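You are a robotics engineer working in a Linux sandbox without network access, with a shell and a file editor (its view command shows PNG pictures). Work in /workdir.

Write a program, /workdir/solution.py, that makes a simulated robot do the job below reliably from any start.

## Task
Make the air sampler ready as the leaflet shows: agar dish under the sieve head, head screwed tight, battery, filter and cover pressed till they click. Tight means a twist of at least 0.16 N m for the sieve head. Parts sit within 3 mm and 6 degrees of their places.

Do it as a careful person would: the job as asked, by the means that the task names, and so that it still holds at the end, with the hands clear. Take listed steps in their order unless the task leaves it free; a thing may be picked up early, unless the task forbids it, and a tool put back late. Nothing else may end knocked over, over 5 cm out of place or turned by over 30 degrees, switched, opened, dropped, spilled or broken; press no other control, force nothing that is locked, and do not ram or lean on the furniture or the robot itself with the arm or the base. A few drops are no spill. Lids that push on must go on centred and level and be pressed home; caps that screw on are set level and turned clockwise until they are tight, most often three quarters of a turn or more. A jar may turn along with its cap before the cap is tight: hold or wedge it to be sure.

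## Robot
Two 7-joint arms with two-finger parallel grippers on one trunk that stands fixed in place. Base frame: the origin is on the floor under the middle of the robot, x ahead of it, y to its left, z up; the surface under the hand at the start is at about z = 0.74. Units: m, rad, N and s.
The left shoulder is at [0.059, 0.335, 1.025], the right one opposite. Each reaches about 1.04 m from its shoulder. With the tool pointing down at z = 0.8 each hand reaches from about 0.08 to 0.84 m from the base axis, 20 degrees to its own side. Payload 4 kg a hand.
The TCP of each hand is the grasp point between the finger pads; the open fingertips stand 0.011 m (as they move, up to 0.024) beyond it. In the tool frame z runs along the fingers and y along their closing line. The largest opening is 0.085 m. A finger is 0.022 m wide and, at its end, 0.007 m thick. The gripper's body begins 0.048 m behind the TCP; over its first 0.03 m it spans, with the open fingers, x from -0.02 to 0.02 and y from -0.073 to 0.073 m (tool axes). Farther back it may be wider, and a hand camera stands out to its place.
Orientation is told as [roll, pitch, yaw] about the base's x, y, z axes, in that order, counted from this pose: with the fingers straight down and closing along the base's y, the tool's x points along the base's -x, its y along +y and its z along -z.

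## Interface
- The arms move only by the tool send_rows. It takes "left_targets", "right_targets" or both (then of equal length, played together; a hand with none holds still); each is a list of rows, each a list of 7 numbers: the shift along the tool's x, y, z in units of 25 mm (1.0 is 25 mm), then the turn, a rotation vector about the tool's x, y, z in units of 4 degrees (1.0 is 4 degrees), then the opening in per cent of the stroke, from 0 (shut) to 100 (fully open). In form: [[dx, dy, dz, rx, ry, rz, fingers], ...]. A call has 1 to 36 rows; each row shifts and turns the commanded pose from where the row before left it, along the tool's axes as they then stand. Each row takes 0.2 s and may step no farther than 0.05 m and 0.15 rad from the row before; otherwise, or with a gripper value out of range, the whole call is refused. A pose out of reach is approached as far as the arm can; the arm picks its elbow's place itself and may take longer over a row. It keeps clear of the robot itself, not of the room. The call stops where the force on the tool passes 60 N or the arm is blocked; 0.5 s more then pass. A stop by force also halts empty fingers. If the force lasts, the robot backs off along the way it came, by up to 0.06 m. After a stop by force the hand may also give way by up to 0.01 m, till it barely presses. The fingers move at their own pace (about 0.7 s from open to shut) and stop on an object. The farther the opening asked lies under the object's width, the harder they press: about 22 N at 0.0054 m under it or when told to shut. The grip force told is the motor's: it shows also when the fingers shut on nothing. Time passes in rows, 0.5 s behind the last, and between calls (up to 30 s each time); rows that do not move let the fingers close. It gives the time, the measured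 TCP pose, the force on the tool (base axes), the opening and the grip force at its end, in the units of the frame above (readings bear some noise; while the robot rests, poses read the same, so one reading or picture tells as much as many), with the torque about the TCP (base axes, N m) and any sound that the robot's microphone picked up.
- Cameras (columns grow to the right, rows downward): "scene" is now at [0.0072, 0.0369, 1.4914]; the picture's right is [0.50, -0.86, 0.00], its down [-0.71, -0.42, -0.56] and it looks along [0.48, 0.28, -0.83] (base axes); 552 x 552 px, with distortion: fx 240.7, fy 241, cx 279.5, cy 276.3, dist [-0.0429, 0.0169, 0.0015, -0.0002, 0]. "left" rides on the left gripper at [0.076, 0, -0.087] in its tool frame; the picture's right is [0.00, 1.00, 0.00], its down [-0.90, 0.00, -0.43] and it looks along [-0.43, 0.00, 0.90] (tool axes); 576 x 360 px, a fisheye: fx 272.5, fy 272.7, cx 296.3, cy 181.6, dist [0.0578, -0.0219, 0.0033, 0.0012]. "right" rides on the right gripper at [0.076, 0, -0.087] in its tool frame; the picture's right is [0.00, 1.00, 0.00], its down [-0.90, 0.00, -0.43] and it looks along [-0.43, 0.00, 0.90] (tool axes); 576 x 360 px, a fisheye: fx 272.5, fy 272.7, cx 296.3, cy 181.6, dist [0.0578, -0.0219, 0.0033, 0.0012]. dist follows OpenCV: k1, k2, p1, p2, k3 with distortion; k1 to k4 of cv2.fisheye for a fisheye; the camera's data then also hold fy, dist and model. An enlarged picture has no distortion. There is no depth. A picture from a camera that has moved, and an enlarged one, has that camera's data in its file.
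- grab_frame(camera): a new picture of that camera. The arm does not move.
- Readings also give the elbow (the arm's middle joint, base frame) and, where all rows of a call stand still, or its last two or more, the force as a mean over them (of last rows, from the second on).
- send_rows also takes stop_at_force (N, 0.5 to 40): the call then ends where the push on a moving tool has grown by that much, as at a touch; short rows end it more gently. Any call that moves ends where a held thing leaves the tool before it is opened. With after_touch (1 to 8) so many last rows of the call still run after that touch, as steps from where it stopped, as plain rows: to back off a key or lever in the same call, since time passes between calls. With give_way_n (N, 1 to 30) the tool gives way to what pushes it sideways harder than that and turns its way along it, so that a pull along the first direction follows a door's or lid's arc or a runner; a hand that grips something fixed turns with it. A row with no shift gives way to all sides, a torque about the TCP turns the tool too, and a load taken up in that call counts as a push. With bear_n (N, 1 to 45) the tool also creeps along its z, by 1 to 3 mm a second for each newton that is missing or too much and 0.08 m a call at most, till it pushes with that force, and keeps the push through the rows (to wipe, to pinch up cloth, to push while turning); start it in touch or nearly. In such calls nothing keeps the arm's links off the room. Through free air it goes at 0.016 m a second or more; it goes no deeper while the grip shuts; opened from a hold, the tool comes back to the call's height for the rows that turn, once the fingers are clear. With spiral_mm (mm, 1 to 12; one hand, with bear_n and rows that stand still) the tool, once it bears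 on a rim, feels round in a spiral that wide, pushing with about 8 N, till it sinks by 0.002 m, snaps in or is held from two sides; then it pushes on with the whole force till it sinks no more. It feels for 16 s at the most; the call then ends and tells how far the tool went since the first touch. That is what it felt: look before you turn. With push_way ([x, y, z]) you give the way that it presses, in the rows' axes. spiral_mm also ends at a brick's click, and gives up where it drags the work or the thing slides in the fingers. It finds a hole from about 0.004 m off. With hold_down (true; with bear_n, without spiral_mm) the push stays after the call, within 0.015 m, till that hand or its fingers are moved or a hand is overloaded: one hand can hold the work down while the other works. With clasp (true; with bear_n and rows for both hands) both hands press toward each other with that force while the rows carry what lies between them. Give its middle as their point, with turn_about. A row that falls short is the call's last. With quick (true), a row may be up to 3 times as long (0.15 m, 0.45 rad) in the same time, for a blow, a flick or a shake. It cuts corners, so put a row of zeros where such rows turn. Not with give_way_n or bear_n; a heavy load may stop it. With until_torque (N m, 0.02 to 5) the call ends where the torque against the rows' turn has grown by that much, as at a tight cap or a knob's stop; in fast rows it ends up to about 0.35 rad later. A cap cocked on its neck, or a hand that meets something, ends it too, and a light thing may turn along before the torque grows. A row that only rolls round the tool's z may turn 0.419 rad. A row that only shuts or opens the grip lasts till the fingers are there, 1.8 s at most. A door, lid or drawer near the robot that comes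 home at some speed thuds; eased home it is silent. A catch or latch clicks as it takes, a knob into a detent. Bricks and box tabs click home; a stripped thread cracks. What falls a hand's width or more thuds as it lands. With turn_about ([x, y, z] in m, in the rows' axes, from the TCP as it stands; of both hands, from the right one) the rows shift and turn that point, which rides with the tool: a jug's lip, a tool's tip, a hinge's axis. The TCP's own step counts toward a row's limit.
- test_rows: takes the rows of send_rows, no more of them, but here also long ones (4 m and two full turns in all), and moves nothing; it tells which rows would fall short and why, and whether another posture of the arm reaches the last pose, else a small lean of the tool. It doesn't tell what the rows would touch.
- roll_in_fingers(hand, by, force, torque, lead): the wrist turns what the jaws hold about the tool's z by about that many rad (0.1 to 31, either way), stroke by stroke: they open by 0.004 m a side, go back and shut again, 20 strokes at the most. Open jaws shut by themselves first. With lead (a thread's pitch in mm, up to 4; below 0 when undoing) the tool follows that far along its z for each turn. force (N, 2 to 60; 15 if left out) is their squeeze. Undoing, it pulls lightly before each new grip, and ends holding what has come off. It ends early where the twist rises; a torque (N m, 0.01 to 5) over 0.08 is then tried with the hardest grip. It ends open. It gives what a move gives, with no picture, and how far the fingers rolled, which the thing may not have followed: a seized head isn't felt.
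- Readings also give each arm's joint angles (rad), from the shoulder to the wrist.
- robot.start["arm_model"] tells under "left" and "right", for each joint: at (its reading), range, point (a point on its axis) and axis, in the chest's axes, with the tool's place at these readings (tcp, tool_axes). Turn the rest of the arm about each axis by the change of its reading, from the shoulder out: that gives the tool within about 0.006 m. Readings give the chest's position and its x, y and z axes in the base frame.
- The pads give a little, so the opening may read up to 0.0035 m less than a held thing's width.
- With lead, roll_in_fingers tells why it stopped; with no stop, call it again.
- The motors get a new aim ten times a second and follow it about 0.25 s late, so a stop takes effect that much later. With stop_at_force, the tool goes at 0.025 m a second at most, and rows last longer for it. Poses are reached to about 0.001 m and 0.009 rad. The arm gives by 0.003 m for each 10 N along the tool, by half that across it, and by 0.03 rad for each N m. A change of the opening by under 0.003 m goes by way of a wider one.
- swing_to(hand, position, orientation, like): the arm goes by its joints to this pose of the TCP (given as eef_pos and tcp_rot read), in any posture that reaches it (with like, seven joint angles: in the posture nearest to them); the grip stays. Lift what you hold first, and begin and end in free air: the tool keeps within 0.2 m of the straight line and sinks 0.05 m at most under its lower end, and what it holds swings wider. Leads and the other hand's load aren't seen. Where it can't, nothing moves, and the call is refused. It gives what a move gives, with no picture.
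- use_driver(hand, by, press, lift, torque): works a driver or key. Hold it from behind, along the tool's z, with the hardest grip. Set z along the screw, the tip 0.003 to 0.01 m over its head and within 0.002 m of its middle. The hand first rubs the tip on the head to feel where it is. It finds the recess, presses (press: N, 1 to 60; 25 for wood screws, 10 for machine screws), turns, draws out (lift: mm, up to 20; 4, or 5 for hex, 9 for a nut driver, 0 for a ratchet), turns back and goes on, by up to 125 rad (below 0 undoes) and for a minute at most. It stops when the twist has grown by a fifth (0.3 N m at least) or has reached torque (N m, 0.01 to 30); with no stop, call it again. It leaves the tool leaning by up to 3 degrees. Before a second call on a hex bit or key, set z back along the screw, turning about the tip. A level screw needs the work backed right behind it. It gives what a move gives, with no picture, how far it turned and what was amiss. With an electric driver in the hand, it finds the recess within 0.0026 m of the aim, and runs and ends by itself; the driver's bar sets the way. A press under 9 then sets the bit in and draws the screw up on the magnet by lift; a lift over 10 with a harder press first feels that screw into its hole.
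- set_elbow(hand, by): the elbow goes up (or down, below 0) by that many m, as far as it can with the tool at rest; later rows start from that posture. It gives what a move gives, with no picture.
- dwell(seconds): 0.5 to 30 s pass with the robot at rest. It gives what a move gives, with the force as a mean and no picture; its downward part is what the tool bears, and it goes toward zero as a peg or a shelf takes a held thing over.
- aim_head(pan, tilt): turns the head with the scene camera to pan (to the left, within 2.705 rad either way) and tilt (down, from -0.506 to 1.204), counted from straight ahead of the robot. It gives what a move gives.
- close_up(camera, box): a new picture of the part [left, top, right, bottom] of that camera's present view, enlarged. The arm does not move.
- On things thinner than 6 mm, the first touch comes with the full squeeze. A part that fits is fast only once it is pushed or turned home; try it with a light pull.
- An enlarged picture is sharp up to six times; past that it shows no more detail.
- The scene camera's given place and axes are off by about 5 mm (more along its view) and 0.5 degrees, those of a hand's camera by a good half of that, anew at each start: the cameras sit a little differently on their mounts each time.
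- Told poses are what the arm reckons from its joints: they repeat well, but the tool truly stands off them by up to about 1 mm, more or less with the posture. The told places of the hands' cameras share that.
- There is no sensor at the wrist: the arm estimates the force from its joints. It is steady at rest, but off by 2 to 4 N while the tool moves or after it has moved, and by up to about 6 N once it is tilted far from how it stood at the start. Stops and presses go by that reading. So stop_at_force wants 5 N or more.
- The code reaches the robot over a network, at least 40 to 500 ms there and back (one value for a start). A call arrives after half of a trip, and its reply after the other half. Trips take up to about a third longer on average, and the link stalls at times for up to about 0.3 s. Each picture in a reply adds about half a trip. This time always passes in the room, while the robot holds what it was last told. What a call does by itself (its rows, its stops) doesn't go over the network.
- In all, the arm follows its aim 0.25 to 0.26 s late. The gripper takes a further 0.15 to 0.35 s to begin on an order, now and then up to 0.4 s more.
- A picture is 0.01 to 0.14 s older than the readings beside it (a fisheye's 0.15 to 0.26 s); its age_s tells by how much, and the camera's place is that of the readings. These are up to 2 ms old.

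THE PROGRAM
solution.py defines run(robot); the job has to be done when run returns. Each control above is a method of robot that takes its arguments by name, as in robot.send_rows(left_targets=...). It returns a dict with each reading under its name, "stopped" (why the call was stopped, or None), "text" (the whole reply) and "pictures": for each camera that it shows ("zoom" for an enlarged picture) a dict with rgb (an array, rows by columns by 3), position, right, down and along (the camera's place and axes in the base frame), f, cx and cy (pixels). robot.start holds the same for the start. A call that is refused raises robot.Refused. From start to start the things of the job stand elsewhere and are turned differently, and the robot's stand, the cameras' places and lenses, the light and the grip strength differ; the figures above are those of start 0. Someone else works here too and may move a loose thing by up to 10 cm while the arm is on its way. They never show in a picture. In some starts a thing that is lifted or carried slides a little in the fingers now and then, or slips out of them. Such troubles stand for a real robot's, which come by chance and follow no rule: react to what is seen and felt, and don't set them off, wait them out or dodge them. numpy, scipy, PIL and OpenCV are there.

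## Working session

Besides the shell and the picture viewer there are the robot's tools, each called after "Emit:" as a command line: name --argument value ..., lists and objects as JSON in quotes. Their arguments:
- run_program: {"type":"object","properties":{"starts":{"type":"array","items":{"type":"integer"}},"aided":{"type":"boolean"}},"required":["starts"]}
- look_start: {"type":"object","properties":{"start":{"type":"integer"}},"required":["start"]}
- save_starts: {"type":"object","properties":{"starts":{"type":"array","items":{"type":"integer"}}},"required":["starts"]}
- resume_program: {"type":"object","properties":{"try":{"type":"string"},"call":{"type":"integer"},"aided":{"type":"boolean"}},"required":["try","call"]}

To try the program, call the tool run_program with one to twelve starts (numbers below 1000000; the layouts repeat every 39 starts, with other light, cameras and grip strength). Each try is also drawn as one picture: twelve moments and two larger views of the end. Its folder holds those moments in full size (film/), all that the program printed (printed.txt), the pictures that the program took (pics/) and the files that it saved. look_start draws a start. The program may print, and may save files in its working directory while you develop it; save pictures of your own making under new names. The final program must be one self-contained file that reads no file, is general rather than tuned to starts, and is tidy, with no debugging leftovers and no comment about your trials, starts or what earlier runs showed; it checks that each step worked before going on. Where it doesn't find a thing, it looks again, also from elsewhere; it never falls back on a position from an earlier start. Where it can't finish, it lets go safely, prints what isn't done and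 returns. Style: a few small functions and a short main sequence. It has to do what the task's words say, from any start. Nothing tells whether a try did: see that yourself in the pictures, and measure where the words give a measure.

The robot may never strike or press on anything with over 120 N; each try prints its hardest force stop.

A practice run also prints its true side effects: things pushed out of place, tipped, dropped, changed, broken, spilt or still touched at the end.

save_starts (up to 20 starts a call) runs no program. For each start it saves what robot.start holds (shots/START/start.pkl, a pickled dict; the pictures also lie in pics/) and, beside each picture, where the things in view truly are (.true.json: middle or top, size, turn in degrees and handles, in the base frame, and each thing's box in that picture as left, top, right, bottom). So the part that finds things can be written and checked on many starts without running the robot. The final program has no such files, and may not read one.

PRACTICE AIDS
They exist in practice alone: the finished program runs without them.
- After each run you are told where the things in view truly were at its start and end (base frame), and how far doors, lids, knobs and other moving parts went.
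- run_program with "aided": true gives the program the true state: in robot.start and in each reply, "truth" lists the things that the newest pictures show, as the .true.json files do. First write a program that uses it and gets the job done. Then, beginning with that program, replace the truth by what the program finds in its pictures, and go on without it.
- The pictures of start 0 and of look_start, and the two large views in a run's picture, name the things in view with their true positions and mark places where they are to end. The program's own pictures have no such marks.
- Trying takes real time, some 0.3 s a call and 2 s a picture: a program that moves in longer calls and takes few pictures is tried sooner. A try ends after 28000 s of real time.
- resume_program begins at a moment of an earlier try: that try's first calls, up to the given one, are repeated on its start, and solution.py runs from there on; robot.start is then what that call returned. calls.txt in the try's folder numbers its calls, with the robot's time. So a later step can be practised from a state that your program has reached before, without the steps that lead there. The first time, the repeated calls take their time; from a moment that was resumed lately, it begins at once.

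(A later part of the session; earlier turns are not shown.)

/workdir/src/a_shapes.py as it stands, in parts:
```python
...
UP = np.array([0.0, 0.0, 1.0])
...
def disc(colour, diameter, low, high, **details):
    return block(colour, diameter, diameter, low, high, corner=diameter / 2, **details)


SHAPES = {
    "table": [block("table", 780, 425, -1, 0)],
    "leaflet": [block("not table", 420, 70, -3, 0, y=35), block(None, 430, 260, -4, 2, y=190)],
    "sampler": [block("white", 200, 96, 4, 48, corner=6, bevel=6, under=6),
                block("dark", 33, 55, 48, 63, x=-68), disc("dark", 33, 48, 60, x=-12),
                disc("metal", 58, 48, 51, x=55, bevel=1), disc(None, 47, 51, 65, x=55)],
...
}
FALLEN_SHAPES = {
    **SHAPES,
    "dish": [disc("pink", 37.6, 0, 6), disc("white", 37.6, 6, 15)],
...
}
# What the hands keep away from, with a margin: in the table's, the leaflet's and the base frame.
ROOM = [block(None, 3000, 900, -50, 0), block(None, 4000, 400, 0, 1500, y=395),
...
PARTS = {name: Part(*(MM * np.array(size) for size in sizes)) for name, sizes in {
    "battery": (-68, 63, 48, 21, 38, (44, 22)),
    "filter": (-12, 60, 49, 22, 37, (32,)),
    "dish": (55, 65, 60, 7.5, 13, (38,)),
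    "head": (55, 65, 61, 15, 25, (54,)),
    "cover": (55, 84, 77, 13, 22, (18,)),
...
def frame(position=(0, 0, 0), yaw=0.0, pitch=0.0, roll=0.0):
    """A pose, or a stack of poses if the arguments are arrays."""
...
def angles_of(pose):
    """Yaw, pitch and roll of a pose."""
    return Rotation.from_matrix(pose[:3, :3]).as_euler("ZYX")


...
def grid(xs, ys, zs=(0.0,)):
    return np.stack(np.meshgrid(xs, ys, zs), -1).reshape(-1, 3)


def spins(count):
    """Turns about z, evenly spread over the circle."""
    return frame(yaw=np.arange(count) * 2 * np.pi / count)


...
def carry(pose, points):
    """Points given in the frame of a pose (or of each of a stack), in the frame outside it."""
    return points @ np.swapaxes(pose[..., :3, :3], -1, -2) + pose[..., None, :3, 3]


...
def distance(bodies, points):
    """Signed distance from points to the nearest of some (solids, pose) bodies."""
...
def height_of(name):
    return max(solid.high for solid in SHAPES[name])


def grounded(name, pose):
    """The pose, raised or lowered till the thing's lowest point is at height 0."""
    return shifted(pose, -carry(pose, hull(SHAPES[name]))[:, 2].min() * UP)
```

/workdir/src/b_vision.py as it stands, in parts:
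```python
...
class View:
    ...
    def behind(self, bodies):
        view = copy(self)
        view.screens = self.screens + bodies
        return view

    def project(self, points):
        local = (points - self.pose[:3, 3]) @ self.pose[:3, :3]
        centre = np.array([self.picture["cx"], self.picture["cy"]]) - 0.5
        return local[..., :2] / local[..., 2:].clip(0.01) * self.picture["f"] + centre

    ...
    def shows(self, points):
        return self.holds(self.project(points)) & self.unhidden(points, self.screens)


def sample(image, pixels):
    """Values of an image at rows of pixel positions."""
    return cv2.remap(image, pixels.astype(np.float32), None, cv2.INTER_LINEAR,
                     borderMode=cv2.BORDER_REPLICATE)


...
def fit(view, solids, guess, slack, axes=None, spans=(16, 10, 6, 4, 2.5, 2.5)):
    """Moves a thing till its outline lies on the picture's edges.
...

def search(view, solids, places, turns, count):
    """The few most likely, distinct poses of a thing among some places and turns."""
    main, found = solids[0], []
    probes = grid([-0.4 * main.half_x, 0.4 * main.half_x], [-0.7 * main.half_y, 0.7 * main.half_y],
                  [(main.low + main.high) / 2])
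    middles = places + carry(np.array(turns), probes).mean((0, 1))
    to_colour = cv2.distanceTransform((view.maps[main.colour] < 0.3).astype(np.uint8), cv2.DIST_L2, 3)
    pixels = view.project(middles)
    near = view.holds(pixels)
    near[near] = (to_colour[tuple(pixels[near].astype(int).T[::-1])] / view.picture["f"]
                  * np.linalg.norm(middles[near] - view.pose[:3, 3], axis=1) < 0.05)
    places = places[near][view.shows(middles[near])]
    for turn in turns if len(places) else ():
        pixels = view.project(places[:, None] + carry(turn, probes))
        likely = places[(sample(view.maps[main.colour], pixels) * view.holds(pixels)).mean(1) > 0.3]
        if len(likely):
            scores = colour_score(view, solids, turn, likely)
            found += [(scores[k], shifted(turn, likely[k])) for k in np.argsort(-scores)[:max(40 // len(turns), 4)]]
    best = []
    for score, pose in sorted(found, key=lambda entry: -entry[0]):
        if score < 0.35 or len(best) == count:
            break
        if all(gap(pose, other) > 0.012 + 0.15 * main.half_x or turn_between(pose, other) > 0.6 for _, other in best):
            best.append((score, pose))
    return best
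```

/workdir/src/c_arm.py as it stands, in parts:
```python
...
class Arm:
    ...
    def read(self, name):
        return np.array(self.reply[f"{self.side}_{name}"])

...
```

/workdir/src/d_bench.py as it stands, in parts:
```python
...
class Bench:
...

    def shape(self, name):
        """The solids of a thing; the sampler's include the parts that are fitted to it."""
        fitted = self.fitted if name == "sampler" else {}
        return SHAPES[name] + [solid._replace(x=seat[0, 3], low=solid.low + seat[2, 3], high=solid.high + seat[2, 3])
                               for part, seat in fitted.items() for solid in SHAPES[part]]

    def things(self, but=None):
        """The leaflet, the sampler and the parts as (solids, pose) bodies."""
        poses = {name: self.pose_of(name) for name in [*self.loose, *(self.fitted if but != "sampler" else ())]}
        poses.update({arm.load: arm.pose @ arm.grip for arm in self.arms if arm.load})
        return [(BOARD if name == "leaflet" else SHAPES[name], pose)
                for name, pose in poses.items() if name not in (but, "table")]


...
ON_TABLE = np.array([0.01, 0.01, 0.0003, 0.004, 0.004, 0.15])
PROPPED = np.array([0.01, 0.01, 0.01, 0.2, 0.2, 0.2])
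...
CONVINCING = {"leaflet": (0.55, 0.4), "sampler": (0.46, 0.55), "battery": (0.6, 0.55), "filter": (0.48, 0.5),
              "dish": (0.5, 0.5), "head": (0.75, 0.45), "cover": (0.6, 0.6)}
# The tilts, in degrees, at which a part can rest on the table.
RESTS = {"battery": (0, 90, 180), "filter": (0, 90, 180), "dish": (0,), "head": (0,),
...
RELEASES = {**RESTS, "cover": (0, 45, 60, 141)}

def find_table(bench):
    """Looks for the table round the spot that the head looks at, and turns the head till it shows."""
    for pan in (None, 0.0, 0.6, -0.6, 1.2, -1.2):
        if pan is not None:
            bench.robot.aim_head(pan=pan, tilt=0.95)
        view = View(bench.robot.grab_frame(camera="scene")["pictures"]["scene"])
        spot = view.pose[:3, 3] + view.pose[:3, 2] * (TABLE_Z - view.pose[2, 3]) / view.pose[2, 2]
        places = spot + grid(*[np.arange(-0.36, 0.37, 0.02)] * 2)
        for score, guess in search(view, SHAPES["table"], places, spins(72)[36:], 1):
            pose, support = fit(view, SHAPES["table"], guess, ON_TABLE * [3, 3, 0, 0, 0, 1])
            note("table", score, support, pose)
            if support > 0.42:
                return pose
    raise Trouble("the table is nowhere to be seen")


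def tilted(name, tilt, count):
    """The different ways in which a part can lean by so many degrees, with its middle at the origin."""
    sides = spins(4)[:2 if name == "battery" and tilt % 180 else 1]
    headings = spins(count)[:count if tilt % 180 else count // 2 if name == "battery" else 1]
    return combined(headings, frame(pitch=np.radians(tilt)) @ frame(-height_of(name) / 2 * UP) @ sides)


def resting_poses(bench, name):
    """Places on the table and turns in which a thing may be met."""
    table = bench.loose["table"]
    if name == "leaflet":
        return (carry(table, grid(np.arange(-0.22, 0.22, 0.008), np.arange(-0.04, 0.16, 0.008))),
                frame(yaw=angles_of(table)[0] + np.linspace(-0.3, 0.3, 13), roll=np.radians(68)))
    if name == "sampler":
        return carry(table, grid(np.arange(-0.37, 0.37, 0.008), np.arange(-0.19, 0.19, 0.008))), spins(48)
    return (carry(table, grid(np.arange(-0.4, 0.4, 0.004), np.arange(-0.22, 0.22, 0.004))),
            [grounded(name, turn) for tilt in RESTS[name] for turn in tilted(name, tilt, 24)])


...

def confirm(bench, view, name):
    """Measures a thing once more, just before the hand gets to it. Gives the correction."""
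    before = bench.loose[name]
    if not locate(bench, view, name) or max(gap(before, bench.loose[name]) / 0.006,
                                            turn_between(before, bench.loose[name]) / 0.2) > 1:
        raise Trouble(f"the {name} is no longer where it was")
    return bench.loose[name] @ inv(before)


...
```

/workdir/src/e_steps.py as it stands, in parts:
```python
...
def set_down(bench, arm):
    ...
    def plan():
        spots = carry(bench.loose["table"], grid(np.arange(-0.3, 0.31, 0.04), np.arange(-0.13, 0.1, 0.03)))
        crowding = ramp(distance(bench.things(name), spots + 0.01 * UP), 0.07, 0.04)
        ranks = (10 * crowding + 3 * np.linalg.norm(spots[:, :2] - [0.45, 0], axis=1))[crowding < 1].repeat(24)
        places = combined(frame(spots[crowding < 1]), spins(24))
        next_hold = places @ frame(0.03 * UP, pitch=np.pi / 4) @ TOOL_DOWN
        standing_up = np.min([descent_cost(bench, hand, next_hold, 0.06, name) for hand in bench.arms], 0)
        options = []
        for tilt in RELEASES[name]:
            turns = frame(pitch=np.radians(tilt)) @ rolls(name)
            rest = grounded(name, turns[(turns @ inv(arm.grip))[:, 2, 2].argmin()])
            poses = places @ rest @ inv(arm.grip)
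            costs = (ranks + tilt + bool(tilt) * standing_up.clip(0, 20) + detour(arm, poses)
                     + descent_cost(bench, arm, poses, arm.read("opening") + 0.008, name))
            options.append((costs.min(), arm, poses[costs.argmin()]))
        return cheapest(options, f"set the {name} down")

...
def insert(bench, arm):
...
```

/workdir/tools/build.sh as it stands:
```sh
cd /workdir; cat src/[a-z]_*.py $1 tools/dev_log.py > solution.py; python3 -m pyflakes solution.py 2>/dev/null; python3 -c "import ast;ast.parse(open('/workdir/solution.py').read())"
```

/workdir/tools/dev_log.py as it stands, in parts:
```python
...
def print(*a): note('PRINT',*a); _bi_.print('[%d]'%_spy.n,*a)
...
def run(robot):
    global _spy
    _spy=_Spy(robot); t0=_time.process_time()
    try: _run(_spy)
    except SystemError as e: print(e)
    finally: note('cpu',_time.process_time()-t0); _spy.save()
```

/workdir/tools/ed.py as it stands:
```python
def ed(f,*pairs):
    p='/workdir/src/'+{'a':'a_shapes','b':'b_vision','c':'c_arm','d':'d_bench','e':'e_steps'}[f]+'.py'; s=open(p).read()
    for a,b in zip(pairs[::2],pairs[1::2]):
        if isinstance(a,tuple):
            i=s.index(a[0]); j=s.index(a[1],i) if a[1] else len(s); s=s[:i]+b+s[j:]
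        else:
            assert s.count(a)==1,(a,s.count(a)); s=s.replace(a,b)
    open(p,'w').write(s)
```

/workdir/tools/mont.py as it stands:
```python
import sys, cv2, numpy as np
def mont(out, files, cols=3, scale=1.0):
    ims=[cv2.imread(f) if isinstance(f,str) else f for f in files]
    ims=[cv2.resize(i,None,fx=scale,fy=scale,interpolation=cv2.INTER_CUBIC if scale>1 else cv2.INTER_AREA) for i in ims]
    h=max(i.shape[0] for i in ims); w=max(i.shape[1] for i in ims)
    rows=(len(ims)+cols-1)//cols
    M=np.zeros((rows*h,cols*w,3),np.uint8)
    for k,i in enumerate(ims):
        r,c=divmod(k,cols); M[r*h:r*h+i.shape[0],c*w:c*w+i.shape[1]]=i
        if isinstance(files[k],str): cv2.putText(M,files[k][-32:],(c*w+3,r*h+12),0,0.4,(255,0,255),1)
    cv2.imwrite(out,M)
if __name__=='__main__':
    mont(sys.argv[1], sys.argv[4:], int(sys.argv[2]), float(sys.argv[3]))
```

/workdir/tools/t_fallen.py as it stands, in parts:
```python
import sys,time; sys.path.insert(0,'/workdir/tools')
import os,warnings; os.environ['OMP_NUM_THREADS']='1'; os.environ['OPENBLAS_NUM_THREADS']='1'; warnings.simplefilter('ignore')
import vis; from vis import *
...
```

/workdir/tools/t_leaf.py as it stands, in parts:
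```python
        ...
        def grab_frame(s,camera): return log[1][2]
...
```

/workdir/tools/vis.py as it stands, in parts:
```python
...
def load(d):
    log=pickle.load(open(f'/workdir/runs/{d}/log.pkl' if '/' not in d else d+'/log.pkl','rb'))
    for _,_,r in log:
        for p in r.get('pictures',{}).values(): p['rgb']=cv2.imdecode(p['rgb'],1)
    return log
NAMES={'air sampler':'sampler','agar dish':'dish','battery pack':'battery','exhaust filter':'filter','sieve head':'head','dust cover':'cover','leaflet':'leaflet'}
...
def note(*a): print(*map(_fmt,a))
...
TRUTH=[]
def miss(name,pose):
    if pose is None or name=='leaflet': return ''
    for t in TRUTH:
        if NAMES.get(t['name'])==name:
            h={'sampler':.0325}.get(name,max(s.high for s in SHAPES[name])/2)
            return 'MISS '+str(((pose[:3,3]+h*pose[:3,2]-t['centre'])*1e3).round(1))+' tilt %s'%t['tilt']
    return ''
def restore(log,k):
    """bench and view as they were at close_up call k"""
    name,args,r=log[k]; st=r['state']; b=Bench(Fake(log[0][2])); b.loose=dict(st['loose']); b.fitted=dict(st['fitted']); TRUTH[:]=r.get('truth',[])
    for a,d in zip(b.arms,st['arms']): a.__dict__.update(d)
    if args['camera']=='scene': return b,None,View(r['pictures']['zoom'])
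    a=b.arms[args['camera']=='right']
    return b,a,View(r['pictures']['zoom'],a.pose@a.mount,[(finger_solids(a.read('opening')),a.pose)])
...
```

```bash
cd /workdir && cat > tmp/e1.py <<'EOF'
import sys; sys.path.insert(0,'/workdir/tools')
from ed import ed
ed('a',('}\nFALLEN_SHAPES = {','# What the hands keep away'),
'''    "fallen dish": [disc("pink", 37.6, 0, 6), disc("white", 37.6, 6, 15)],
    "fallen head": [disc("metal", 54.6, 0, 32.2, bevel=1), disc("metal", 46.5, -0.3, -0.29),
                    disc("holes", 35.3, 32.5, 32.51)],
}
FALLEN_LOOKS = {"dish": "fallen dish", "head": "fallen head"}
''')
ed('d',
('    def shape(self, name):','    def things('),
'''    def shape(self, look):
        """The solids that make up a look; the sampler's include the parts that are fitted to it."""
        fitted = self.fitted if look == "sampler" else {}
        return SHAPES[look] + [solid._replace(x=seat[0, 3], low=solid.low + seat[2, 3], high=solid.high + seat[2, 3])
                               for part, seat in fitted.items() for solid in SHAPES[part]]

''',
'''"cover": (0.6, 0.6)}''','''"cover": (0.6, 0.6),
              "fallen dish": (0.8, 0.58), "fallen head": (0.88, 0.55)}''',
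('# The tilts, in degrees, at which','\n\ndef find_table'),
'''# The tilts, in degrees, at which a fallen part comes to rest.
RESTS = {name: (90, 180) for name in PARTS} | {"cover": (141, 180)}
''',
('def resting_poses(bench, name):','def confirm('),
'''def table_spots(bench, step, heights=(0.0,)):
    return carry(bench.loose["table"], grid(np.arange(-0.4, 0.4, step), np.arange(-0.22, 0.22, step), heights))


def standing_poses(bench, name):
    """The places and turns in which a thing may stand, and how unsure each of them is."""
    table = bench.loose["table"]
    if name == "leaflet":
        return (carry(table, grid(np.arange(-0.22, 0.22, 0.008), np.arange(-0.04, 0.16, 0.008))),
                frame(yaw=angles_of(table)[0] + np.linspace(-0.3, 0.3, 13), roll=np.radians(68)), ON_TABLE)
    if name == "sampler":
        return table_spots(bench, 0.008), spins(48), ON_TABLE
    return table_spots(bench, 0.004), [grounded(name, turn) for turn in tilted(name, 0, 24)], ON_TABLE


def fallen_poses(bench, name):
    turns = [grounded(name, turn) for tilt in RESTS[name] for turn in tilted(name, tilt, 24)]
    return table_spots(bench, 0.004), turns, ON_TABLE


def propped_poses(bench, name):
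    """Places and turns of a part that has fallen on or against another thing."""
    places = table_spots(bench, 0.007, np.arange(0.02, 0.12, 0.015))
    room = distance(bench.things(name), places)
    turns = np.vstack([tilted(name, tilt, 12) for tilt in range(0, 181, 20)])
    return places[(room > 0.005) & (room < 0.032)], turns, PROPPED


def sightings(bench, view, look, places, turns, slack):
    """The convincing poses among some places and turns, each after its merit and its edge support."""
    solids, (least_score, least_support) = bench.shape(look), CONVINCING[look]
    for score, guess in search(view, solids, places, turns, 8, least_score):
        pose, support = fit(view, solids, guess, slack)
        if support > least_support:
            note("  sighting", look, score, support, pose, miss(look.split()[-1], pose))
            yield score + support + 0.05 * pose[2, 2], support, pose


def find_anew(bench, view, name, thorough):
    """The edge support and the pose of the best sighting of a thing anywhere on the table."""
    seen = [(0, 0, None), *sightings(bench, view, name, *standing_poses(bench, name))]
    if thorough and name in PARTS:
        seen += sightings(bench, view, FALLEN_LOOKS.get(name, name), *fallen_poses(bench, name))
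        if view.is_close and name not in FALLEN_LOOKS and max(support for _, support, _ in seen) < 0.7:
            seen += sightings(bench, view, name, *propped_poses(bench, name))
    return max(seen, key=lambda sighting: sighting[0])[1:]


def locate(bench, view, name, thorough=True):
    """Measures a loose thing where it was last seen or, if it fits clearly better, elsewhere."""
    view, pose, support, look_about = view.behind(bench.things(name)), bench.loose.get(name), 0, True
    if pose is not None:
        look = name if pose[2, 2] > 0.7 else FALLEN_LOOKS.get(name, name)
        pose, support = fit(view, bench.shape(look), pose, ON_TABLE)
        if support: note("  local", name, support, pose, miss(name, pose))
        support *= support > 0.5
        look_about = support < 0.8 and name != "leaflet" and (thorough or view.shows(pose[:3, 3] + 0.02 * UP))
    if look_about:
        other_support, other = find_anew(bench, view, name, thorough)
        if other_support > support + 0.1:
            pose, support = other, other_support
    if support:
        bench.loose[name] = pose
    return support > 0


''',
'spins(72)[36:], 1):','spins(72)[36:], 1, 0.35):')
ed('b','def search(view, solids, places, turns, count):','def search(view, solids, places, turns, count, least_score):',
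'if score < 0.35 or','if score < least_score or')
ed('e','for tilt in RELEASES[name]:','for tilt in (0, 45, 60, 141) if name == "cover" else (0, 90, 180):')
EOF
python3 tmp/e1.py; python3 --version; cat > tools/t_anew.py <<'EOF'
import sys,time; sys.path.insert(0,'/workdir/tools')
import os,warnings; os.environ['OMP_NUM_THREADS']='1'; os.environ['OPENBLAS_NUM_THREADS']='1'; warnings.simplefilter('ignore')
import vis; from vis import *
from multiprocessing import Pool
cv2.setNumThreads(1); vis.note=lambda *a:None
names=sys.argv[1].split(',')
def job(d):
    log=load(d.replace('_','_start')); out=[]
    for k,(n,a,r) in enumerate(log):
      if n!='close_up' or 'state' not in r or 'leaflet' not in r['state']['loose']: continue
      b,arm,v=restore(log,k); T={NAMES.get(t['name']):t for t in r.get('truth',[])}
      for name in names:
        if name in b.fitted or name in [x.load for x in b.arms]: continue
        w=v.behind(b.things(name)); su,p=find_anew(b,w,name,True)
        t=T.get(name); h=height_of(name)/2
        vis_=bool(t and w.shows(np.array(t['centre'])+np.array([[0,0,.0],[.015,0,0],[-.015,0,0],[0,.015,0],[0,-.015,0]])).all())
        if p is None: res='missed' if vis_ else None
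        elif not t or np.linalg.norm(p[:3,3]+h*p[:3,2]-t['centre'])>(.008 if v.is_close else .025): res='FAR' if t else 'notruth'
        elif abs(np.degrees(np.arccos(p[2,2].clip(-1,1)))-t['tilt'])>15: res='TILT'
        else: res='ok'
        if res: out.append((name,res,f"{d}:{k}{a['camera'][0]}{'N' if a['box'][2]-a['box'][0]==250 else ''}"+('' if not t else f"t{t['tilt']}")+('v' if vis_ and su else '')+('(%.2f)'%su if su else '')))
    return out
R=sum(Pool(2).map(job,sys.argv[2:],1),[])
for name in names:
    for res in ('ok','missed','FAR','notruth','TILT'):
        Q=[r[2] for r in R if r[:2]==(name,res)]
        if Q: print(name,res,len(Q),*(Q[:25] if res!='ok' else ''))
EOF
time python3 tools/t_anew.py dish,head 017_17 016_15 016_12 015_1 015_2 015_7
```

```text
Python 3.13.15
dish ok 85
dish missed 10 017_17:63lt180 017_17:77lt90 017_17:79lNt90 017_17:91lt0 017_17:136lt0 017_17:165lNt0 016_15:17lt0 016_12:17lt0 016_12:46rt0 016_12:82lt0
head ok 65
head missed 18 017_17:17lt0 017_17:44lt0 017_17:103lt90 017_17:112lNt90 017_17:117lt90 017_17:148rNt180 017_17:163lt90 017_17:165lNt90 016_15:50lt0 016_15:99lNt0 016_15:107lNt0 016_12:39rt0 016_12:41rNt0 016_12:84lt0 016_12:194lt180 016_12:213lt180 016_12:266lt180 015_2:38lt0
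head FAR 2 017_17:49lt0v(0.53) 017_17:119lNt90v(0.75)
head TILT 3 017_17:129lt180v(0.54) 017_17:131lt180v(0.50) 015_2:17lt0v(0.60)
real	2m26.450s
user	4m41.113s
sys	0m3.884s
```

```bash
cd /workdir/tools && cat > t_ring.py <<'EOF'
import warnings; warnings.simplefilter('ignore')
from vis import *
import vis
vis.note=lambda *a:None
V=[]
for d,ks in (('017_start17',(129,131,133,136,138,144,146)),('016_start12',(188,))):
    log=load(d)
    for k in ks:
        b,a,v=restore(log,k); t=[t for t in TRUTH if t['name']=='sieve head'][0]
        V.append((v.behind(b.things('head')),frame([*t['centre'][:2],.7722],pitch=np.pi)))
for dia in (44,45,46,47,48,49,50,52,53,54,55):
    print(dia,np.array([fit(v,[disc('metal',dia,0,.01)],p,ON_TABLE*[.2,.2,1,1,1,1],spans=(4,3,2.5,2.5))[1] for v,p in V]))
EOF
python3 t_ring.py
```

```text
44 [0.51 0.66 0.32 0.3  0.34 0.51 0.37 0.6 ]
45 [0.66 0.62 0.36 0.33 0.39 0.65 0.39 0.62]
46 [0.65 0.6  0.51 0.45 0.62 0.59 0.48 0.66]
47 [0.51 0.66 0.64 0.67 0.88 0.74 0.85 0.66]
48 [0.57 0.71 0.82 0.75 0.55 0.62 0.89 0.51]
49 [1.   0.9  0.78 1.   1.   0.79 0.57 0.85]
50 [1.   0.85 0.95 1.   1.   0.77 0.69 0.84]
52 [0.8  0.78 0.61 0.81 0.64 0.78 0.59 0.76]
53 [0.8  0.77 0.58 0.79 0.59 0.7  0.67 0.76]
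54 [0.75 0.7  0.3  0.82 0.09 0.94 0.54 0.56]
55 [1.   1.   1.   1.   1.   0.78 1.   1.  ]
```

```bash
cd /workdir && cat > tmp/e1.py <<'EOF'
import sys; sys.path.insert(0,'/workdir/tools')
from ed import ed
ed('a',('    "fallen head": [','}\nFALLEN_LOOKS'),
'''    "fallen head": [disc("metal", 55, 0, 32.2, bevel=1), disc("metal", 55.2, -0.1, -0.09),
                    disc("metal", 49.4, -0.1, -0.09), disc("holes", 35.3, 32.3, 32.31)],
''')
EOF
python3 tmp/e1.py; time python3 tools/t_anew.py head 017_17 017_16 016_12 015_2 015_10
```

```text
head ok 50
head missed 25 017_17:17lt0 017_17:44lt0 017_17:103lt90 017_17:105lt90 017_17:107lNt90 017_17:115lt90 017_17:117lt90 017_17:119lNt90 017_17:148rNt180 017_17:163lt90 017_17:165lNt90 017_16:26lNt0 017_16:43lNt90 017_16:51lt90 017_16:53lt90 017_16:55lNt90 016_12:41rNt0 016_12:84lt0 016_12:194lt180 016_12:213lt180 016_12:266lt180 015_2:38lt0 015_10:21lNt0 015_10:35lNt0 015_10:61lt0
head FAR 1 017_17:49lt0v(0.53)
head notruth 4 017_16:65l(1.00) 017_16:71r(0.85) 017_16:73r(0.87) 017_16:75rN(0.62)
head TILT 4 017_17:144rt180v(0.48) 017_17:179st0v(0.77) 016_12:39rt0v(0.74) 015_2:17lt0v(0.66)
real	1m53.253s
user	3m26.945s
sys	0m2.747s
```

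```bash
cd /workdir/tools && cat > t_ring.py <<'EOF'
import warnings; warnings.simplefilter('ignore')
from vis import *
import vis
vis.note=lambda *a:None
V=[]
for d in ('017_start17','016_start12','015_start2','015_start10','015_start7'):
    log=load(d)
    for k,(n,a_,r) in enumerate(log):
        if n!='close_up' or 'state' not in r or 'head' in r['state']['fitted'] or 'head' in [x['load'] for x in r['state']['arms']]: continue
        t=[t for t in r.get('truth',[]) if t['name']=='sieve head']
        if not t or t[0]['tilt'] not in (0,180): continue
        t=t[0]; b,a,v=restore(log,k); w=v.behind(b.things('head'))
        if not w.shows(np.array(t['centre'])+np.array([[0,0,.016],[.02,0,.016],[-.02,0,.016],[0,.02,.016],[0,-.02,.016]])).all(): continue
        p0,s0=fit(w,SHAPES['head'],frame([*t['centre'][:2],.74]),ON_TABLE)
        p1,s1=fit(w,SHAPES['fallen head'],frame([*t['centre'][:2],.7722],pitch=np.pi),ON_TABLE)
        px=w.project(carry(p0,grid(*[np.linspace(-.011,.011,15)]*2,[.0322])))[None]
        print(d[:3]+d[9:],k,a_['camera'][0],t['tilt'],'%.2f %.2f'%(s0,s1),'dots %.3f'%np.abs(sample(w.maps['holes'],px)).mean(),end=' | ')
EOF
python3 t_ring.py
```

```text
01717 13 s 0 0.56 0.68 dots 0.004 | 01717 17 l 0 0.44 0.60 dots 0.005 | 01717 44 l 0 0.19 0.39 dots 0.003 | 01717 49 l 0 0.67 0.83 dots 0.018 | 01717 70 l 0 0.80 0.49 dots 0.025 | 01717 75 l 0 0.78 0.51 dots 0.025 | 01717 77 l 0 0.79 0.55 dots 0.043 | 01717 84 l 0 0.79 0.51 dots 0.015 | 01717 89 l 0 0.78 0.48 dots 0.015 | 01717 91 l 0 0.81 0.45 dots 0.030 | 01717 93 l 0 0.77 0.36 dots 0.048 | 01717 129 l 180 0.54 1.00 dots 0.007 | 01717 131 l 180 0.51 0.85 dots 0.015 | 01717 133 l 180 0.36 0.97 dots 0.004 | 01717 136 l 180 0.51 0.92 dots 0.013 | 01717 138 l 180 0.37 0.94 dots 0.007 | 01717 144 r 180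 0.52 0.68 dots 0.025 | 01717 146 r 180 0.38 0.92 dots 0.011 | 01717 148 r 180 0.63 0.43 dots 0.009 | 01717 176 l 0 0.80 0.42 dots 0.028 | 01717 179 s 0 0.53 0.72 dots 0.004 | 01612 4 l 0 0.37 0.74 dots 0.008 | 01612 13 s 0 0.36 0.73 dots 0.012 | 01612 35 s 0 0.36 0.69 dots 0.011 | 01612 39 r 0 0.34 0.75 dots 0.013 | 01612 56 l 0 0.68 0.53 dots 0.018 | 01612 84 l 0 0.40 0.83 dots 0.046 | 01612 102 s 0 0.37 0.71 dots 0.013 | 01612 120 l 0 0.82 0.62 dots 0.032 | 01612 138 l 0 0.82 0.62 dots 0.019 | 01612 151 l 0 0.78 0.63 dots 0.017 | 01612 153 l 0 0.82 0.61 dots 0.020 | 01612 170 l 0 0.80 0.52 dots 0.034 | 01612 172 l 0 0.78 0.44 dots 0.058 | 01612 188 r 180 0.46 0.70 dots 0.017 | 01612 194 l 180 0.67 0.77 dots 0.022 | 01612 266 l 180 0.58 0.79 dots 0.102 | 0152 4 l 0 0.39 0.68 dots 0.018 | 0152 13 s 0 0.59 0.75 dots 0.004 | 0152 17 l 0 0.58 0.66 dots 0.004 | 0152 38 l 0 0.15 0.19 dots 0.013 | 0152 56 l 0 0.81 0.43 dots 0.063 | 0152 63 l 0 0.78 0.71 dots 0.015 | 0152 64 l 0 0.81 0.68 dots 0.048 | 0152 71 l 0 0.77 0.69 dots 0.047 | 0152 73 l 0 0.61 0.68 dots 0.007 | 0152 75 l 0 0.81 0.53 dots 0.041 | 0152 77 l 0 0.79 0.66 dots 0.064 | 01510 13 s 0 0.61 0.82 dots 0.006 | 01510 19 l 0 0.81 0.59 dots 0.023 | 01510 35 l 0 0.69 0.55 dots 0.049 | 01510 44 l 0 0.77 0.66 dots 0.016 | 01510 54 l 0 0.82 0.60 dots 0.022 | 01510 71 l 0 0.80 0.49 dots 0.034 | 01510 73 l 0 0.79 0.45 dots 0.058 | 0157 13 s 0 0.60 0.80 dots 0.005 | 0157 50 l 0 0.82 0.60 dots 0.046 | 0157 68 l 0 0.84 0.64 dots 0.038 | 0157 79 l 0 0.83 0.40 dots 0.058 | 0157 100 r 0 0.88 0.52 dots 0.044 | 0157 102 r 0 0.79 0.47 dots 0.068 | 
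```

```bash
cd /workdir && cat > tmp/e1.py <<'EOF'
import sys; sys.path.insert(0,'/workdir/tools')
from ed import ed
ed('d',('    if thorough and name in PARTS:\n        seen +=','    return max(seen'),
'''    if thorough and name in PARTS and (view.is_close or name not in FALLEN_LOOKS):
        seen += sightings(bench, view, FALLEN_LOOKS.get(name, name), *fallen_poses(bench, name))
        if view.is_close and name not in FALLEN_LOOKS and max(support for _, support, _ in seen) < 0.7:
            seen += sightings(bench, view, name, *propped_poses(bench, name))
''',
'''        if other_support > support + 0.1:
            pose, support = other''','''        if other_support > support + 0.1 * standing:
            pose, support = other''',
'''    if pose is not None:
        look = name if pose[2, 2] > 0.7 else FALLEN_LOOKS.get(name, name)
''','''    standing = pose is None or pose[2, 2] > 0.7
    if pose is not None:
        look = name if standing else FALLEN_LOOKS.get(name, name)
''')
EOF
python3 tmp/e1.py; echo '_LIMIT=420' > tmp/lim.py; sh tools/build.sh tmp/lim.py; sed -n '47,50p;127,130p' runs/017_start17/calls.txt
```

```text
47 113.8 s send_rows
48 115.6 s send_rows
49 115.6 s close_up
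50 122.5 s send_rows
127 245.3 s send_rows
128 247.1 s send_rows
129 247.1 s close_up
130 251.8 s send_rows
```

Emit:
resume_program --try "017_start17" --call 48 --aided true

```text
start 17: the program crashed; ended at 116 s after 0 calls; force stops 0; side effects: none; picture: runs/018_start17/film.png
truly, at the start (base frame, m): air sampler middle [0.685, 0.055, 0.772], turned 62.0 degrees; agar dish middle [0.315, -0.118, 0.747], turned -80.0 degrees; battery pack middle [0.664, 0.24, 0.765], turned 29.0 degrees; exhaust filter middle [0.461, 0.035, 0.764], turned -103.0 degrees; sieve head middle [0.492, -0.172, 0.756], turned 83.0 degrees; dust cover middle [0.355, -0.205, 0.753], turned -12.0 degrees; leaflet middle [0.724, -0.144, 0.887], turned -135.0 degrees
truly, at the end (base frame, m): air sampler middle [0.685, 0.055, 0.772], turned 62.0 degrees; agar dish middle [0.564, 0.106, 0.747], turned -153.0 degrees; battery pack middle [0.664, 0.24, 0.765], turned 29.0 degrees; exhaust filter middle [0.461, 0.035, 0.764], turned -103.0 degrees; sieve head middle [0.492, -0.172, 0.756], turned 83.0 degrees; dust cover middle [0.355, -0.205, 0.753], turned -12.0 degrees; leaflet middle [0.724, -0.144, 0.887], turned -135.0 degrees
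Traceback (most recent call last):
  File "solution.py", line 1295, in run
    try: _run(_spy)
         ~~~~^^^^^^
  File "solution.py", line 1229, in run
    bench, to_do = Bench(robot), list(PARTS)
                   ~~~~~^^^^^^^
  File "solution.py", line 1283, in _bi
    _bench=self; _binit(self,robot)
                 ~~~~~~^^^^^^^^^^^^
  File "solution.py", line 587, in __init__
    self.arms = [Arm(robot, "left"), Arm(robot, "right")]
                 ~~~^^^^^^^^^^^^^^^
  File "solution.py", line 435, in __init__
    self.mount = inv(self.pose) @ camera_pose(robot.start["pictures"][side])
                                              ~~~~~~~~~~~~~~~~~~~~~~~^^^^^^
KeyError: 'left'
```

```bash
cd /workdir && python3 - <<'EOF'
p='tools/dev_log.py'; s=open(p).read()
s=s.replace("""    global _spy
    _spy=_Spy""","""    global _spy
    if 'left' not in robot.start.get('pictures',{}):
        robot.start['pictures']={c:robot.grab_frame(camera=c)['pictures'][c] for c in ('left','right')}
    _spy=_Spy""")
open(p,'w').write(s)
EOF
sh tools/build.sh tmp/lim.py
```

```text
(no output)
```

Emit:
resume_program --try "017_start17" --call 48 --aided true

```text
start 17: the program ran to its end; ended at 437 s after 155 calls; force stops 0; side effects: none; picture: runs/019_start17/film.png
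truly, at the start (base frame, m): air sampler middle [0.685, 0.055, 0.772], turned 62.0 degrees; agar dish middle [0.315, -0.118, 0.747], turned -80.0 degrees; battery pack middle [0.664, 0.24, 0.765], turned 29.0 degrees; exhaust filter middle [0.461, 0.035, 0.764], turned -103.0 degrees; sieve head middle [0.492, -0.172, 0.756], turned 83.0 degrees; dust cover middle [0.355, -0.205, 0.753], turned -12.0 degrees; leaflet middle [0.724, -0.144, 0.887], turned -135.0 degrees
truly, at the end (base frame, m): air sampler middle [0.685, 0.055, 0.772], turned 62.0 degrees; agar dish middle [0.565, 0.105, 0.747], turned -153.0 degrees; battery pack middle [0.533, 0.124, 0.759], turned -26.0 degrees; exhaust filter middle [0.461, 0.035, 0.764], turned -103.0 degrees; sieve head middle [0.492, -0.172, 0.756], turned 83.0 degrees; dust cover middle [0.355, -0.205, 0.753], turned -12.0 degrees
truly, parts that move: sample box right back ear turns from 90 (shut) to 0 (open) degrees: 0 at the start, 0 to 0 on the way, 0 at the end; sample box right lid wing turns from 90 (shut) to 0 (open) degrees: 0 at the start, 0 to 0 on the way, 0 at the end; sample box right side turns from 90 (shut) to 0 (open) degrees: 0 at the start, 0 to 0 on the way, 0 at the end
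[25] Trouble: stopped in row 5 (left hand): the held thing left the tool; the commanded pose is now the measured one
[35] Trouble: stopped in row 5 (left hand): the held thing left the tool; the commanded pose is now the measured one
[45] Trouble: stopped in row 5 (left hand): the held thing left the tool; the commanded pose is now the measured one
[68] Trouble: stopped in row 5 (left hand): the held thing left the tool; the commanded pose is now the measured one
[111] Trouble: things do not stay where they were seen
[153] Trouble: things do not stay where they were seen
[153] Not fitted: battery, filter, dish, head, cover
```

Emit:
resume_program --try "017_start17" --call 128 --aided true

```text
start 17: the program ran to its end; ended at 679 s after 222 calls; force stops 0; side effects: none; picture: runs/020_start17/film.png
truly, at the start (base frame, m): air sampler middle [0.685, 0.055, 0.772], turned 62.0 degrees; agar dish middle [0.315, -0.118, 0.747], turned -80.0 degrees; battery pack middle [0.664, 0.24, 0.765], turned 29.0 degrees; exhaust filter middle [0.461, 0.035, 0.764], turned -103.0 degrees; sieve head middle [0.492, -0.172, 0.756], turned 83.0 degrees; dust cover middle [0.355, -0.205, 0.753], turned -12.0 degrees; leaflet middle [0.724, -0.144, 0.887], turned -135.0 degrees
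truly, at the end (base frame, m): air sampler middle [0.685, 0.055, 0.772], turned 62.0 degrees; battery pack middle [0.652, -0.005, 0.814], turned 61.0 degrees; exhaust filter middle [0.679, 0.045, 0.814], turned -157.0 degrees; sieve head middle [0.711, 0.104, 0.808], turned 171.0 degrees; dust cover middle [0.711, 0.104, 0.831], turned 40.0 degrees
[42] Trouble: stopped in row 5 (left hand): the held thing left the tool; the commanded pose is now the measured one
[100] Trouble: the head is no longer where it was
[111] Trouble: stopped in row 6 (left hand): the held thing left the tool; the commanded pose is now the measured one
[135] Trouble: the sampler is no longer where it was
[220] The air sampler is ready.
```

```bash
cd /workdir && cat > tools/t_slips.py <<'EOF'
import sys,pickle,glob,re,numpy as np
for f in sorted(glob.glob('runs/*/notes.txt')):
    if f[5:8]<sys.argv[1]: continue
    L=open(f).read().splitlines(); log=None
    for i,l in enumerate(L):
        if '..' in l and 'held thing left' in l:
            log=log or pickle.load(open(f.replace('notes.txt','log.pkl'),'rb')); k=int(re.match(r'\[(\d+)',l)[1])
            p=[x for x in L[:i] if 'plan take' in x][-1]; g=[x for x in L[:i] if 'gripped' in x][-1]; name=p.split()[5]
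            rows=[v for a,v in log[k][1].items() if 'targets' in a][0]; side=p.split()[7]
            T=lambda k:next(([*t['centre'],t['tilt']] for t in log[k][2].get('truth',[]) if name in t['name']),None)
            print(f[5:-10],k,name,side,p.split('|')[1],'grip',g.split()[0],*g.split()[3:],re.search(r'row \d+',l)[0],'of',len(rows),'z %.3f'%log[k][2][side+'_eef_pos'][2],'op',log[k][2][side+'_opening'],T(k-1),T(k+2))
EOF
python3 tools/t_slips.py 010; sed -n '/^\[68/,/^\[112/p' runs/019_start17/notes.txt | grep -E "battery|Trouble" | cut -c1-170 | head -40
```

```text
011_start1 22 battery left  170.8 0.0 -0.0> 0.044 grip [21 0.0439 30.4 row 5 of 5 z 0.907 op 0.0364 [0.391, 0.601, 0.766, 0] [0.364, 0.648, 0.751, 90]
012_start11 156 cover left  168.9 -0.0 -0.0> 0.018 grip [154 0.0178 21.2 row 7 of 10 z 0.905 op 0.01 [0.267, 0.079, 0.882, 0] [0.285, 0.118, 0.753, 0]
012_start5 74 head left  130.1 0.0 -0.0> 0.054 grip [73 0.0543 31.9 row 6 of 6 z 0.904 op 0.0455 [0.518, 0.234, 0.756, 0] [0.49, 0.219, 0.756, 0]
012_start7 26 battery left  133.1 15.0 0.0> 0.044 grip [25 0.0441 26.6 row 5 of 5 z 0.905 op 0.0365 [0.703, 0.068, 0.765, 0] [0.702, 0.067, 0.765, 0]
015_start7 28 battery left  133.2 15.0 -0.0> 0.044 grip [27 0.0441 26.8 row 5 of 5 z 0.905 op 0.0357 [0.702, 0.067, 0.765, 0] [0.699, 0.068, 0.765, 0]
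015_start7 38 battery left  135.0 15.0 0.0> 0.044 grip [37 0.0441 26.7 row 5 of 5 z 0.906 op 0.0357 [0.699, 0.068, 0.765, 0] [0.704, 0.058, 0.765, 0]
017_start16 78 head right  -89.9 -45.1 -0.0> 0.0546 grip [77 0.0548 30.9 row 6 of 6 z 0.899 op 0.0459 [0.492, -0.224, 0.756, 180] [0.478, -0.226, 0.756, 180]
019_start17 25 battery left  -150.7 0.0 0.0> 0.044 grip [24 0.0441 31.3 row 5 of 5 z 0.906 op 0.0365 [0.664, 0.24, 0.765, 0] [0.664, 0.24, 0.765, 0]
019_start17 35 battery left  -151.1 0.0 0.0> 0.044 grip [34 0.0441 31.2 row 5 of 5 z 0.906 op 0.0361 [0.664, 0.239, 0.765, 0] [0.664, 0.24, 0.765, 0]
019_start17 45 battery left  -153.3 0.0 0.0> 0.044 grip [44 0.0441 30.9 row 5 of 5 z 0.905 op 0.0365 [0.664, 0.239, 0.765, 0] [0.76, 0.251, 0.751, 90]
019_start17 68 battery left  30.0 0.1 -0.0> 0.044 grip [67 0.0441 31.4 row 5 of 5 z 0.905 op 0.0365 [0.447, -0.058, 0.765, 0] [0.532, -0.104, 0.751, 90]
020_start17 42 filter left  -120.1 8.0 -0.0> 0.032 grip [41 0.0312 31.1 row 5 of 5 z 0.906 op 0.0239 [0.461, 0.035, 0.765, 0] [0.462, 0.036, 0.764, 0]
020_start17 111 head left  44.6 -45.1 0.4> 0.054 grip [110 0.0547 30.9 row 6 of 6 z 0.900 op 0.049 [0.516, -0.036, 0.767, 90] [0.527, -0.029, 0.756, 0]
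[68 239] PRINT Trouble: stopped in row 5 (left hand): the held thing left the tool; the commanded pose is now the measured one
[71 241]   sighting battery 0.7958 0.9752 <519.9 -81.3 751.2 | -80.5 90.0 -18.3> MISS [-0.3  0.3  0.2] tilt 90
[71 241]   sighting battery 0.7855 0.6535 <550.5 -90.2 751.2 | -146.5 90.0 5.8> MISS [-3.9  2.   0.2] tilt 90
[71 241]   sighting battery 0.7573 0.6667 <543.6 -126.2 751.2 | 170.6 90.0 52.7> MISS [-0.3  0.2  0.2] tilt 90
[71 241] plan take the battery 46.35 right <530.9 -102.2 767.5 | -62.2 15.0 -0.0> 0.044
[77 259]   local battery 0.8512 <521.4 -79.3 751.2 | -54.3 90.0 8.0> MISS [1.2 2.2 0.2] tilt 90
[77 259] plan take the battery 46.17 right <532.4 -100.3 767.5 | -62.3 15.0 0.0> 0.044
[79 261]   local battery 0.9967 <520.7 -81.4 751.4 | -60.9 89.9 1.2> MISS [0.5 0.2 0.4] tilt 90
[82 268] plan set the battery down 91.93 right <549.6 58.1 766.9 | -60.1 15.1 0.3>
[84 270] plan set the battery down 92.02 right <545.8 118.7 766.9 | 149.9 15.1 0.3>
[86 274] plan set the battery down 91.91 right <545.8 118.7 766.9 | 149.9 15.1 0.3>
[90 281] plan take the battery 2.45 right <527.4 130.3 773.2 | 149.8 45.1 -0.4> 0.044
[92 283]   local battery 0.3282 <565.7 107.8 766.8 | 49.5 89.7 -102.1> MISS [10.4 -4.2  7.8] tilt 111
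[92 283]   sighting battery 0.7681 0.7164 <532.9 135.8 790.7 | 65.6 0.0 0.0> MISS [-0.1 11.8  6.4] tilt 111
[92 283]   sighting battery 0.7497 0.7778 <552.1 113.9 751.2 | -174.8 90.0 32.9> MISS [-3.4  1.6 -7.8] tilt 111
[92 283]   sighting battery 0.7174 0.5588 <518.1 130.5 790.7 | 154.0 0.0 -0.0> MISS [-14.9   6.5   6.3] tilt 111
[92 283] plan take the battery 19.13 right <525.5 127.8 766.7 | -27.6 -45.0 -0.0> 0.044
[94 292]   local battery 0.3202 <553.8 114.0 751.2 | -125.5 90.0 81.3> MISS [-1.8  1.4 -7.8] tilt 111
[95 292]   local battery 0.4689 <553.4 111.9 751.2 | -153.7 90.0 55.0> MISS [-1.8  0.1 -7.8] tilt 111
[98 304]   local battery 0.6119 <558.8 119.1 751.2 | 173.7 90.0 23.1> MISS [ 3.7  7.6 -7.8] tilt 111
[98 304]   sighting battery 0.6219 0.6061 <520.8 128.8 740.0 | 71.5 0.0 0.0> MISS [-12.2   4.8   6.3] tilt 111
[98 304]   sighting battery 0.7959 0.6716 <563.3 127.1 751.2 | 65.5 90.0 -97.0> MISS [ 6.1 10.7 -7.8] tilt 111
[98 304]   sighting battery 0.7288 0.6567 <514.9 142.7 751.2 | 1.8 90.0 20.1> MISS [ 5.9 10.7 -7.8] tilt 111
[98 304] plan take the battery 19.21 right <534.6 136.1 766.7 | -17.5 -45.0 0.0> 0.044
[102 312]   local battery 0.1404 <561.6 129.0 751.2 | -19.2 90.0 178.0> MISS [ 4.3 12.5 -7.8] tilt 111
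[103 312]   local battery 0.1461 <561.7 130.2 751.2 | -41.5 90.0 155.2> MISS [ 4.4 13.5 -7.8] tilt 111
[103 312]   sighting battery 0.6463 0.6066 <515.9 121.7 740.0 | 62.3 0.0 0.0> MISS [-17.1  -2.3   6.3] tilt 111
[103 312] plan take the battery 1.024 right <515.5 120.9 784.5 | -117.7 8.0 -0.0> 0.044
[105 322]   local battery 0.4444 <528.0 122.8 740.0 | 57.7 0.0 0.0> MISS [-5.  -1.2  6.3] tilt 111
[105 322]   sighting battery 0.6051 0.6074 <521.6 133.9 740.0 | 153.6 0.0 -0.0> MISS [-11.4   9.9   6.4] tilt 111
[105 322]   sighting battery 0.712 0.72 <552.7 111.5 751.2 | -94.4 90.0 113.5> MISS [-2.6 -0.6 -7.8] tilt 111
[105 322] plan take the battery 19.11 right <526.2 125.6 766.6 | -28.0 -45.0 -0.0> 0.044
[107 330]   local battery 0.4124 <553.7 114.9 751.2 | -116.3 90.0 91.2> MISS [-1.8  2.6 -7.8] tilt 111
[108 330]   local battery 0.4943 <553.3 111.9 751.2 | -136.3 90.0 72.2> MISS [-2.   0.  -7.8] tilt 111
[111 341]   local battery 0.5672 <558.1 117.8 751.2 | -135.7 90.0 74.8> MISS [ 3.3  6.7 -7.8] tilt 111
[111 341]   sighting battery 0.6188 0.5758 <520.7 128.6 740.0 | 71.8 0.0 0.0> MISS [-12.3   4.6   6.3] tilt 111
[111 341]   sighting battery 0.7972 0.7164 <563.1 127.0 751.2 | 16.8 90.0 -145.5> MISS [ 6.  10.8 -7.8] tilt 111
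[111 341]   sighting battery 0.7297 0.5821 <516.6 145.9 751.2 | -110.0 90.0 -84.0> MISS [ 6.4 10.8 -7.8] tilt 111
[111 341] plan take the battery 19.21 right <534.5 136.2 766.7 | -17.8 -45.0 0.0> 0.044
[111 341] PRINT Trouble: things do not stay where they were seen
```

```bash
cd /workdir && sed -n '/^\[8[0-9]/,/^\[150/p' runs/020_start17/notes.txt | grep -E "head|Trouble|inspect|^\[13[3-9].*sampler" | cut -c1-150 | head -50; python3 - <<'EOF'
import pickle
log=pickle.load(open('/workdir/runs/020_start17/log.pkl','rb'))
print([(k,t['centre'],t['tilt']) for k,(n,a,r) in enumerate(log) for t in r.get('truth',[]) if 'dish' in t['name']][-2:])
EOF
```

```text
[80 383]   inspect dish 0.8121 <-0.0 -0.0 0.6 | 0.1 1.2 2.0> MISS [0.6 0.4 1.8] tilt 0
[80 383] plan take the head 0.5033 left <468.9 -195.2 776.7 | 160.1 8.0 0.0> 0.054
[82 389]   local head 0.541 <474.5 -197.4 740.0 | 0.1 0.0 -0.0> MISS [ 2.5 -0.4  0.1] tilt 180
[82 389]   sighting head 0.9633 0.5164 <475.1 -197.0 740.0 | -0.1 0.0 0.0> MISS [ 3.1 -0.   0.1] tilt 180
[82 389]   sighting fallen head 0.9522 0.9244 <473.8 -195.9 772.2 | -0.1 0.0 0.0> MISS [1.8 1.1 0.1] tilt 180
[82 389] plan take the head 54.45 left <478.1 -188.4 766.1 | -120.0 -45.0 -0.0> 0.0546
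[84 396]   local head 0.8589 <473.8 -194.9 772.2 | 1.2 0.0 0.0> MISS [1.8 2.1 0.1] tilt 180
[84 396] plan take the head 54.36 left <478.0 -187.4 766.1 | -118.8 -45.0 -0.0> 0.0546
[86 398]   local head 0.7616 <470.8 -198.5 772.3 | 1.7 -0.0 0.2> MISS [-1.2 -1.4  0.2] tilt 180
[86 398]   sighting head 0.7826 0.6693 <470.0 -200.7 739.9 | 1.8 -0.0 0.0> MISS [-2.  -3.7  0. ] tilt 180
[89 406] plan set the head down 91.35 left <520.2 -24.8 776.1 | 44.9 44.8 0.2>
[92 415] plan set the head down 91.23 left <520.2 -24.8 776.1 | 44.9 44.8 0.2>
[96 424] plan take the head 2.676 left <498.4 -46.4 778.2 | 44.7 -45.1 0.3> 0.054
[98 428]   local head 0.56 <531.9 -19.8 766.2 | -44.5 30.2 90.1> MISS [ 3.6  4.7 -1.8] tilt 90
[98 428] plan take the head 2.405 left <505.8 -46.3 778.3 | 45.2 -45.1 0.3> 0.054
[100 438]   local head 0.4174 <529.1 -23.0 766.4 | -43.0 30.2 90.1> MISS [ 1.1  1.3 -1.6] tilt 90
[100 438] PRINT Trouble: the head is no longer where it was
[104 445] plan take the head 2.408 left <505.8 -46.3 778.3 | 45.2 -45.1 0.3> 0.054
[106 446]   local head 0.8263 <528.7 -23.2 766.3 | -45.1 30.2 90.1> MISS [ 0.3  1.4 -1.8] tilt 90
[106 446] plan take the head 2.932 left <502.4 -49.5 778.3 | 44.6 -45.1 0.4> 0.054
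[108 448]   local head 0.5057 <529.2 -22.8 766.7 | -44.4 30.2 90.0> MISS [ 0.9  1.7 -1.3] tilt 90
[111 457] PRINT Trouble: stopped in row 6 (left hand): the held thing left the tool; the commanded pose is now the measured one
[114 459]   sighting head 0.9539 0.8273 <527.1 -28.5 740.0 | 0.0 -0.0 0.0> MISS [0.1 0.5 0.2] tilt 0
[114 459]   sighting fallen head 0.9037 0.6444 <525.8 -29.8 772.2 | -0.3 -0.0 0.0> MISS [-1.1 -0.8  0.1] tilt 0
[114 459] plan take the head 0.6202 left <528.1 -27.3 776.7 | 50.0 8.0 -0.0> 0.054
[116 464]   local head 0.7934 <528.0 -27.9 740.1 | -0.0 -0.0 0.0> MISS [1.  1.1 0.2] tilt 0
[116 464]   sighting head 0.9928 0.7934 <528.0 -27.9 740.0 | -0.0 -0.0 0.0> MISS [1.  1.1 0.1] tilt 0
[116 464] plan take the head 0.5454 left <529.0 -26.6 776.7 | 50.0 8.0 -0.0> 0.054
[118 471]   local head 0.5694 <528.5 -28.4 740.1 | 6.3 -0.0 0.0> MISS [1.5 0.5 0.2] tilt 0
[118 471]   sighting head 0.9979 0.4549 <528.5 -28.4 740.0 | 6.2 -0.0 0.0> MISS [1.5 0.6 0.1] tilt 0
[121 478] plan put the head in 0.2499 left <709.1 103.4 838.9 | -168.3 7.9 -0.0>
[123 482] plan put the head in 0.145 left <709.9 101.8 838.9 | -168.3 7.8 0.0>
[124 482] plan put the head in 0.3117 left <710.6 102.2 846.1 | -178.3 5.1 0.0>
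[127 487] plan put the head in 0.2438 left <708.4 104.7 846.1 | -177.4 5.0 0.1>
[131 495]   inspect head 0.7833 <0.2 0.1 -0.9 | 0.0 -0.5 -0.1> MISS [-1.4  0.5 -0.3] tilt 0
[131 495] plan turn the head 1.893 left <709.9 104.5 836.9 | -58.5 0.2 -0.5> <0.0 0.0 35.3 | -120.0 0.0 0.0> 2.094
[133 503]   local sampler 0.8769 <685.1 56.3 740.8 | 61.5 0.1 0.2> MISS [0.2 1.3 1.3] tilt 0
[133 503] plan turn the head 1.771 left <711.8 104.7 837.0 | -58.5 0.1 -0.2> <0.0 0.0 35.3 | -120.0 0.0 0.0> 2.094
[135 505]   local sampler 0.4839 <685.5 54.8 741.1 | 61.2 0.0 0.2> MISS [ 0.6 -0.2  1.6] tilt 0
[135 505] PRINT Trouble: the sampler is no longer where it was
[139 513] plan turn the head 1.772 left <711.8 104.7 837.0 | -58.5 0.1 -0.2> <0.0 0.0 35.3 | -120.0 0.0 0.0> 2.094
[141 514] plan turn the head 1.777 left <710.6 104.2 837.2 | -58.4 0.1 -0.2> <0.0 0.0 35.3 | -120.0 0.0 0.0> 2.094
[201 636]   inspect head 0.747 <-0.2 -0.1 -0.8 | 0.0 -0.1 0.1> MISS [-0.8  0.7  0.6] tilt 0
[218 669]   inspect cover 0.9894 <0.2 0.2 0.5 | -0.1 -0.1 0.5> MISS [-0.3  0.3  1.1] tilt 0
[(219, [0.711, 0.104, 0.807], 0), (220, [0.711, 0.104, 0.807], 0)]
```

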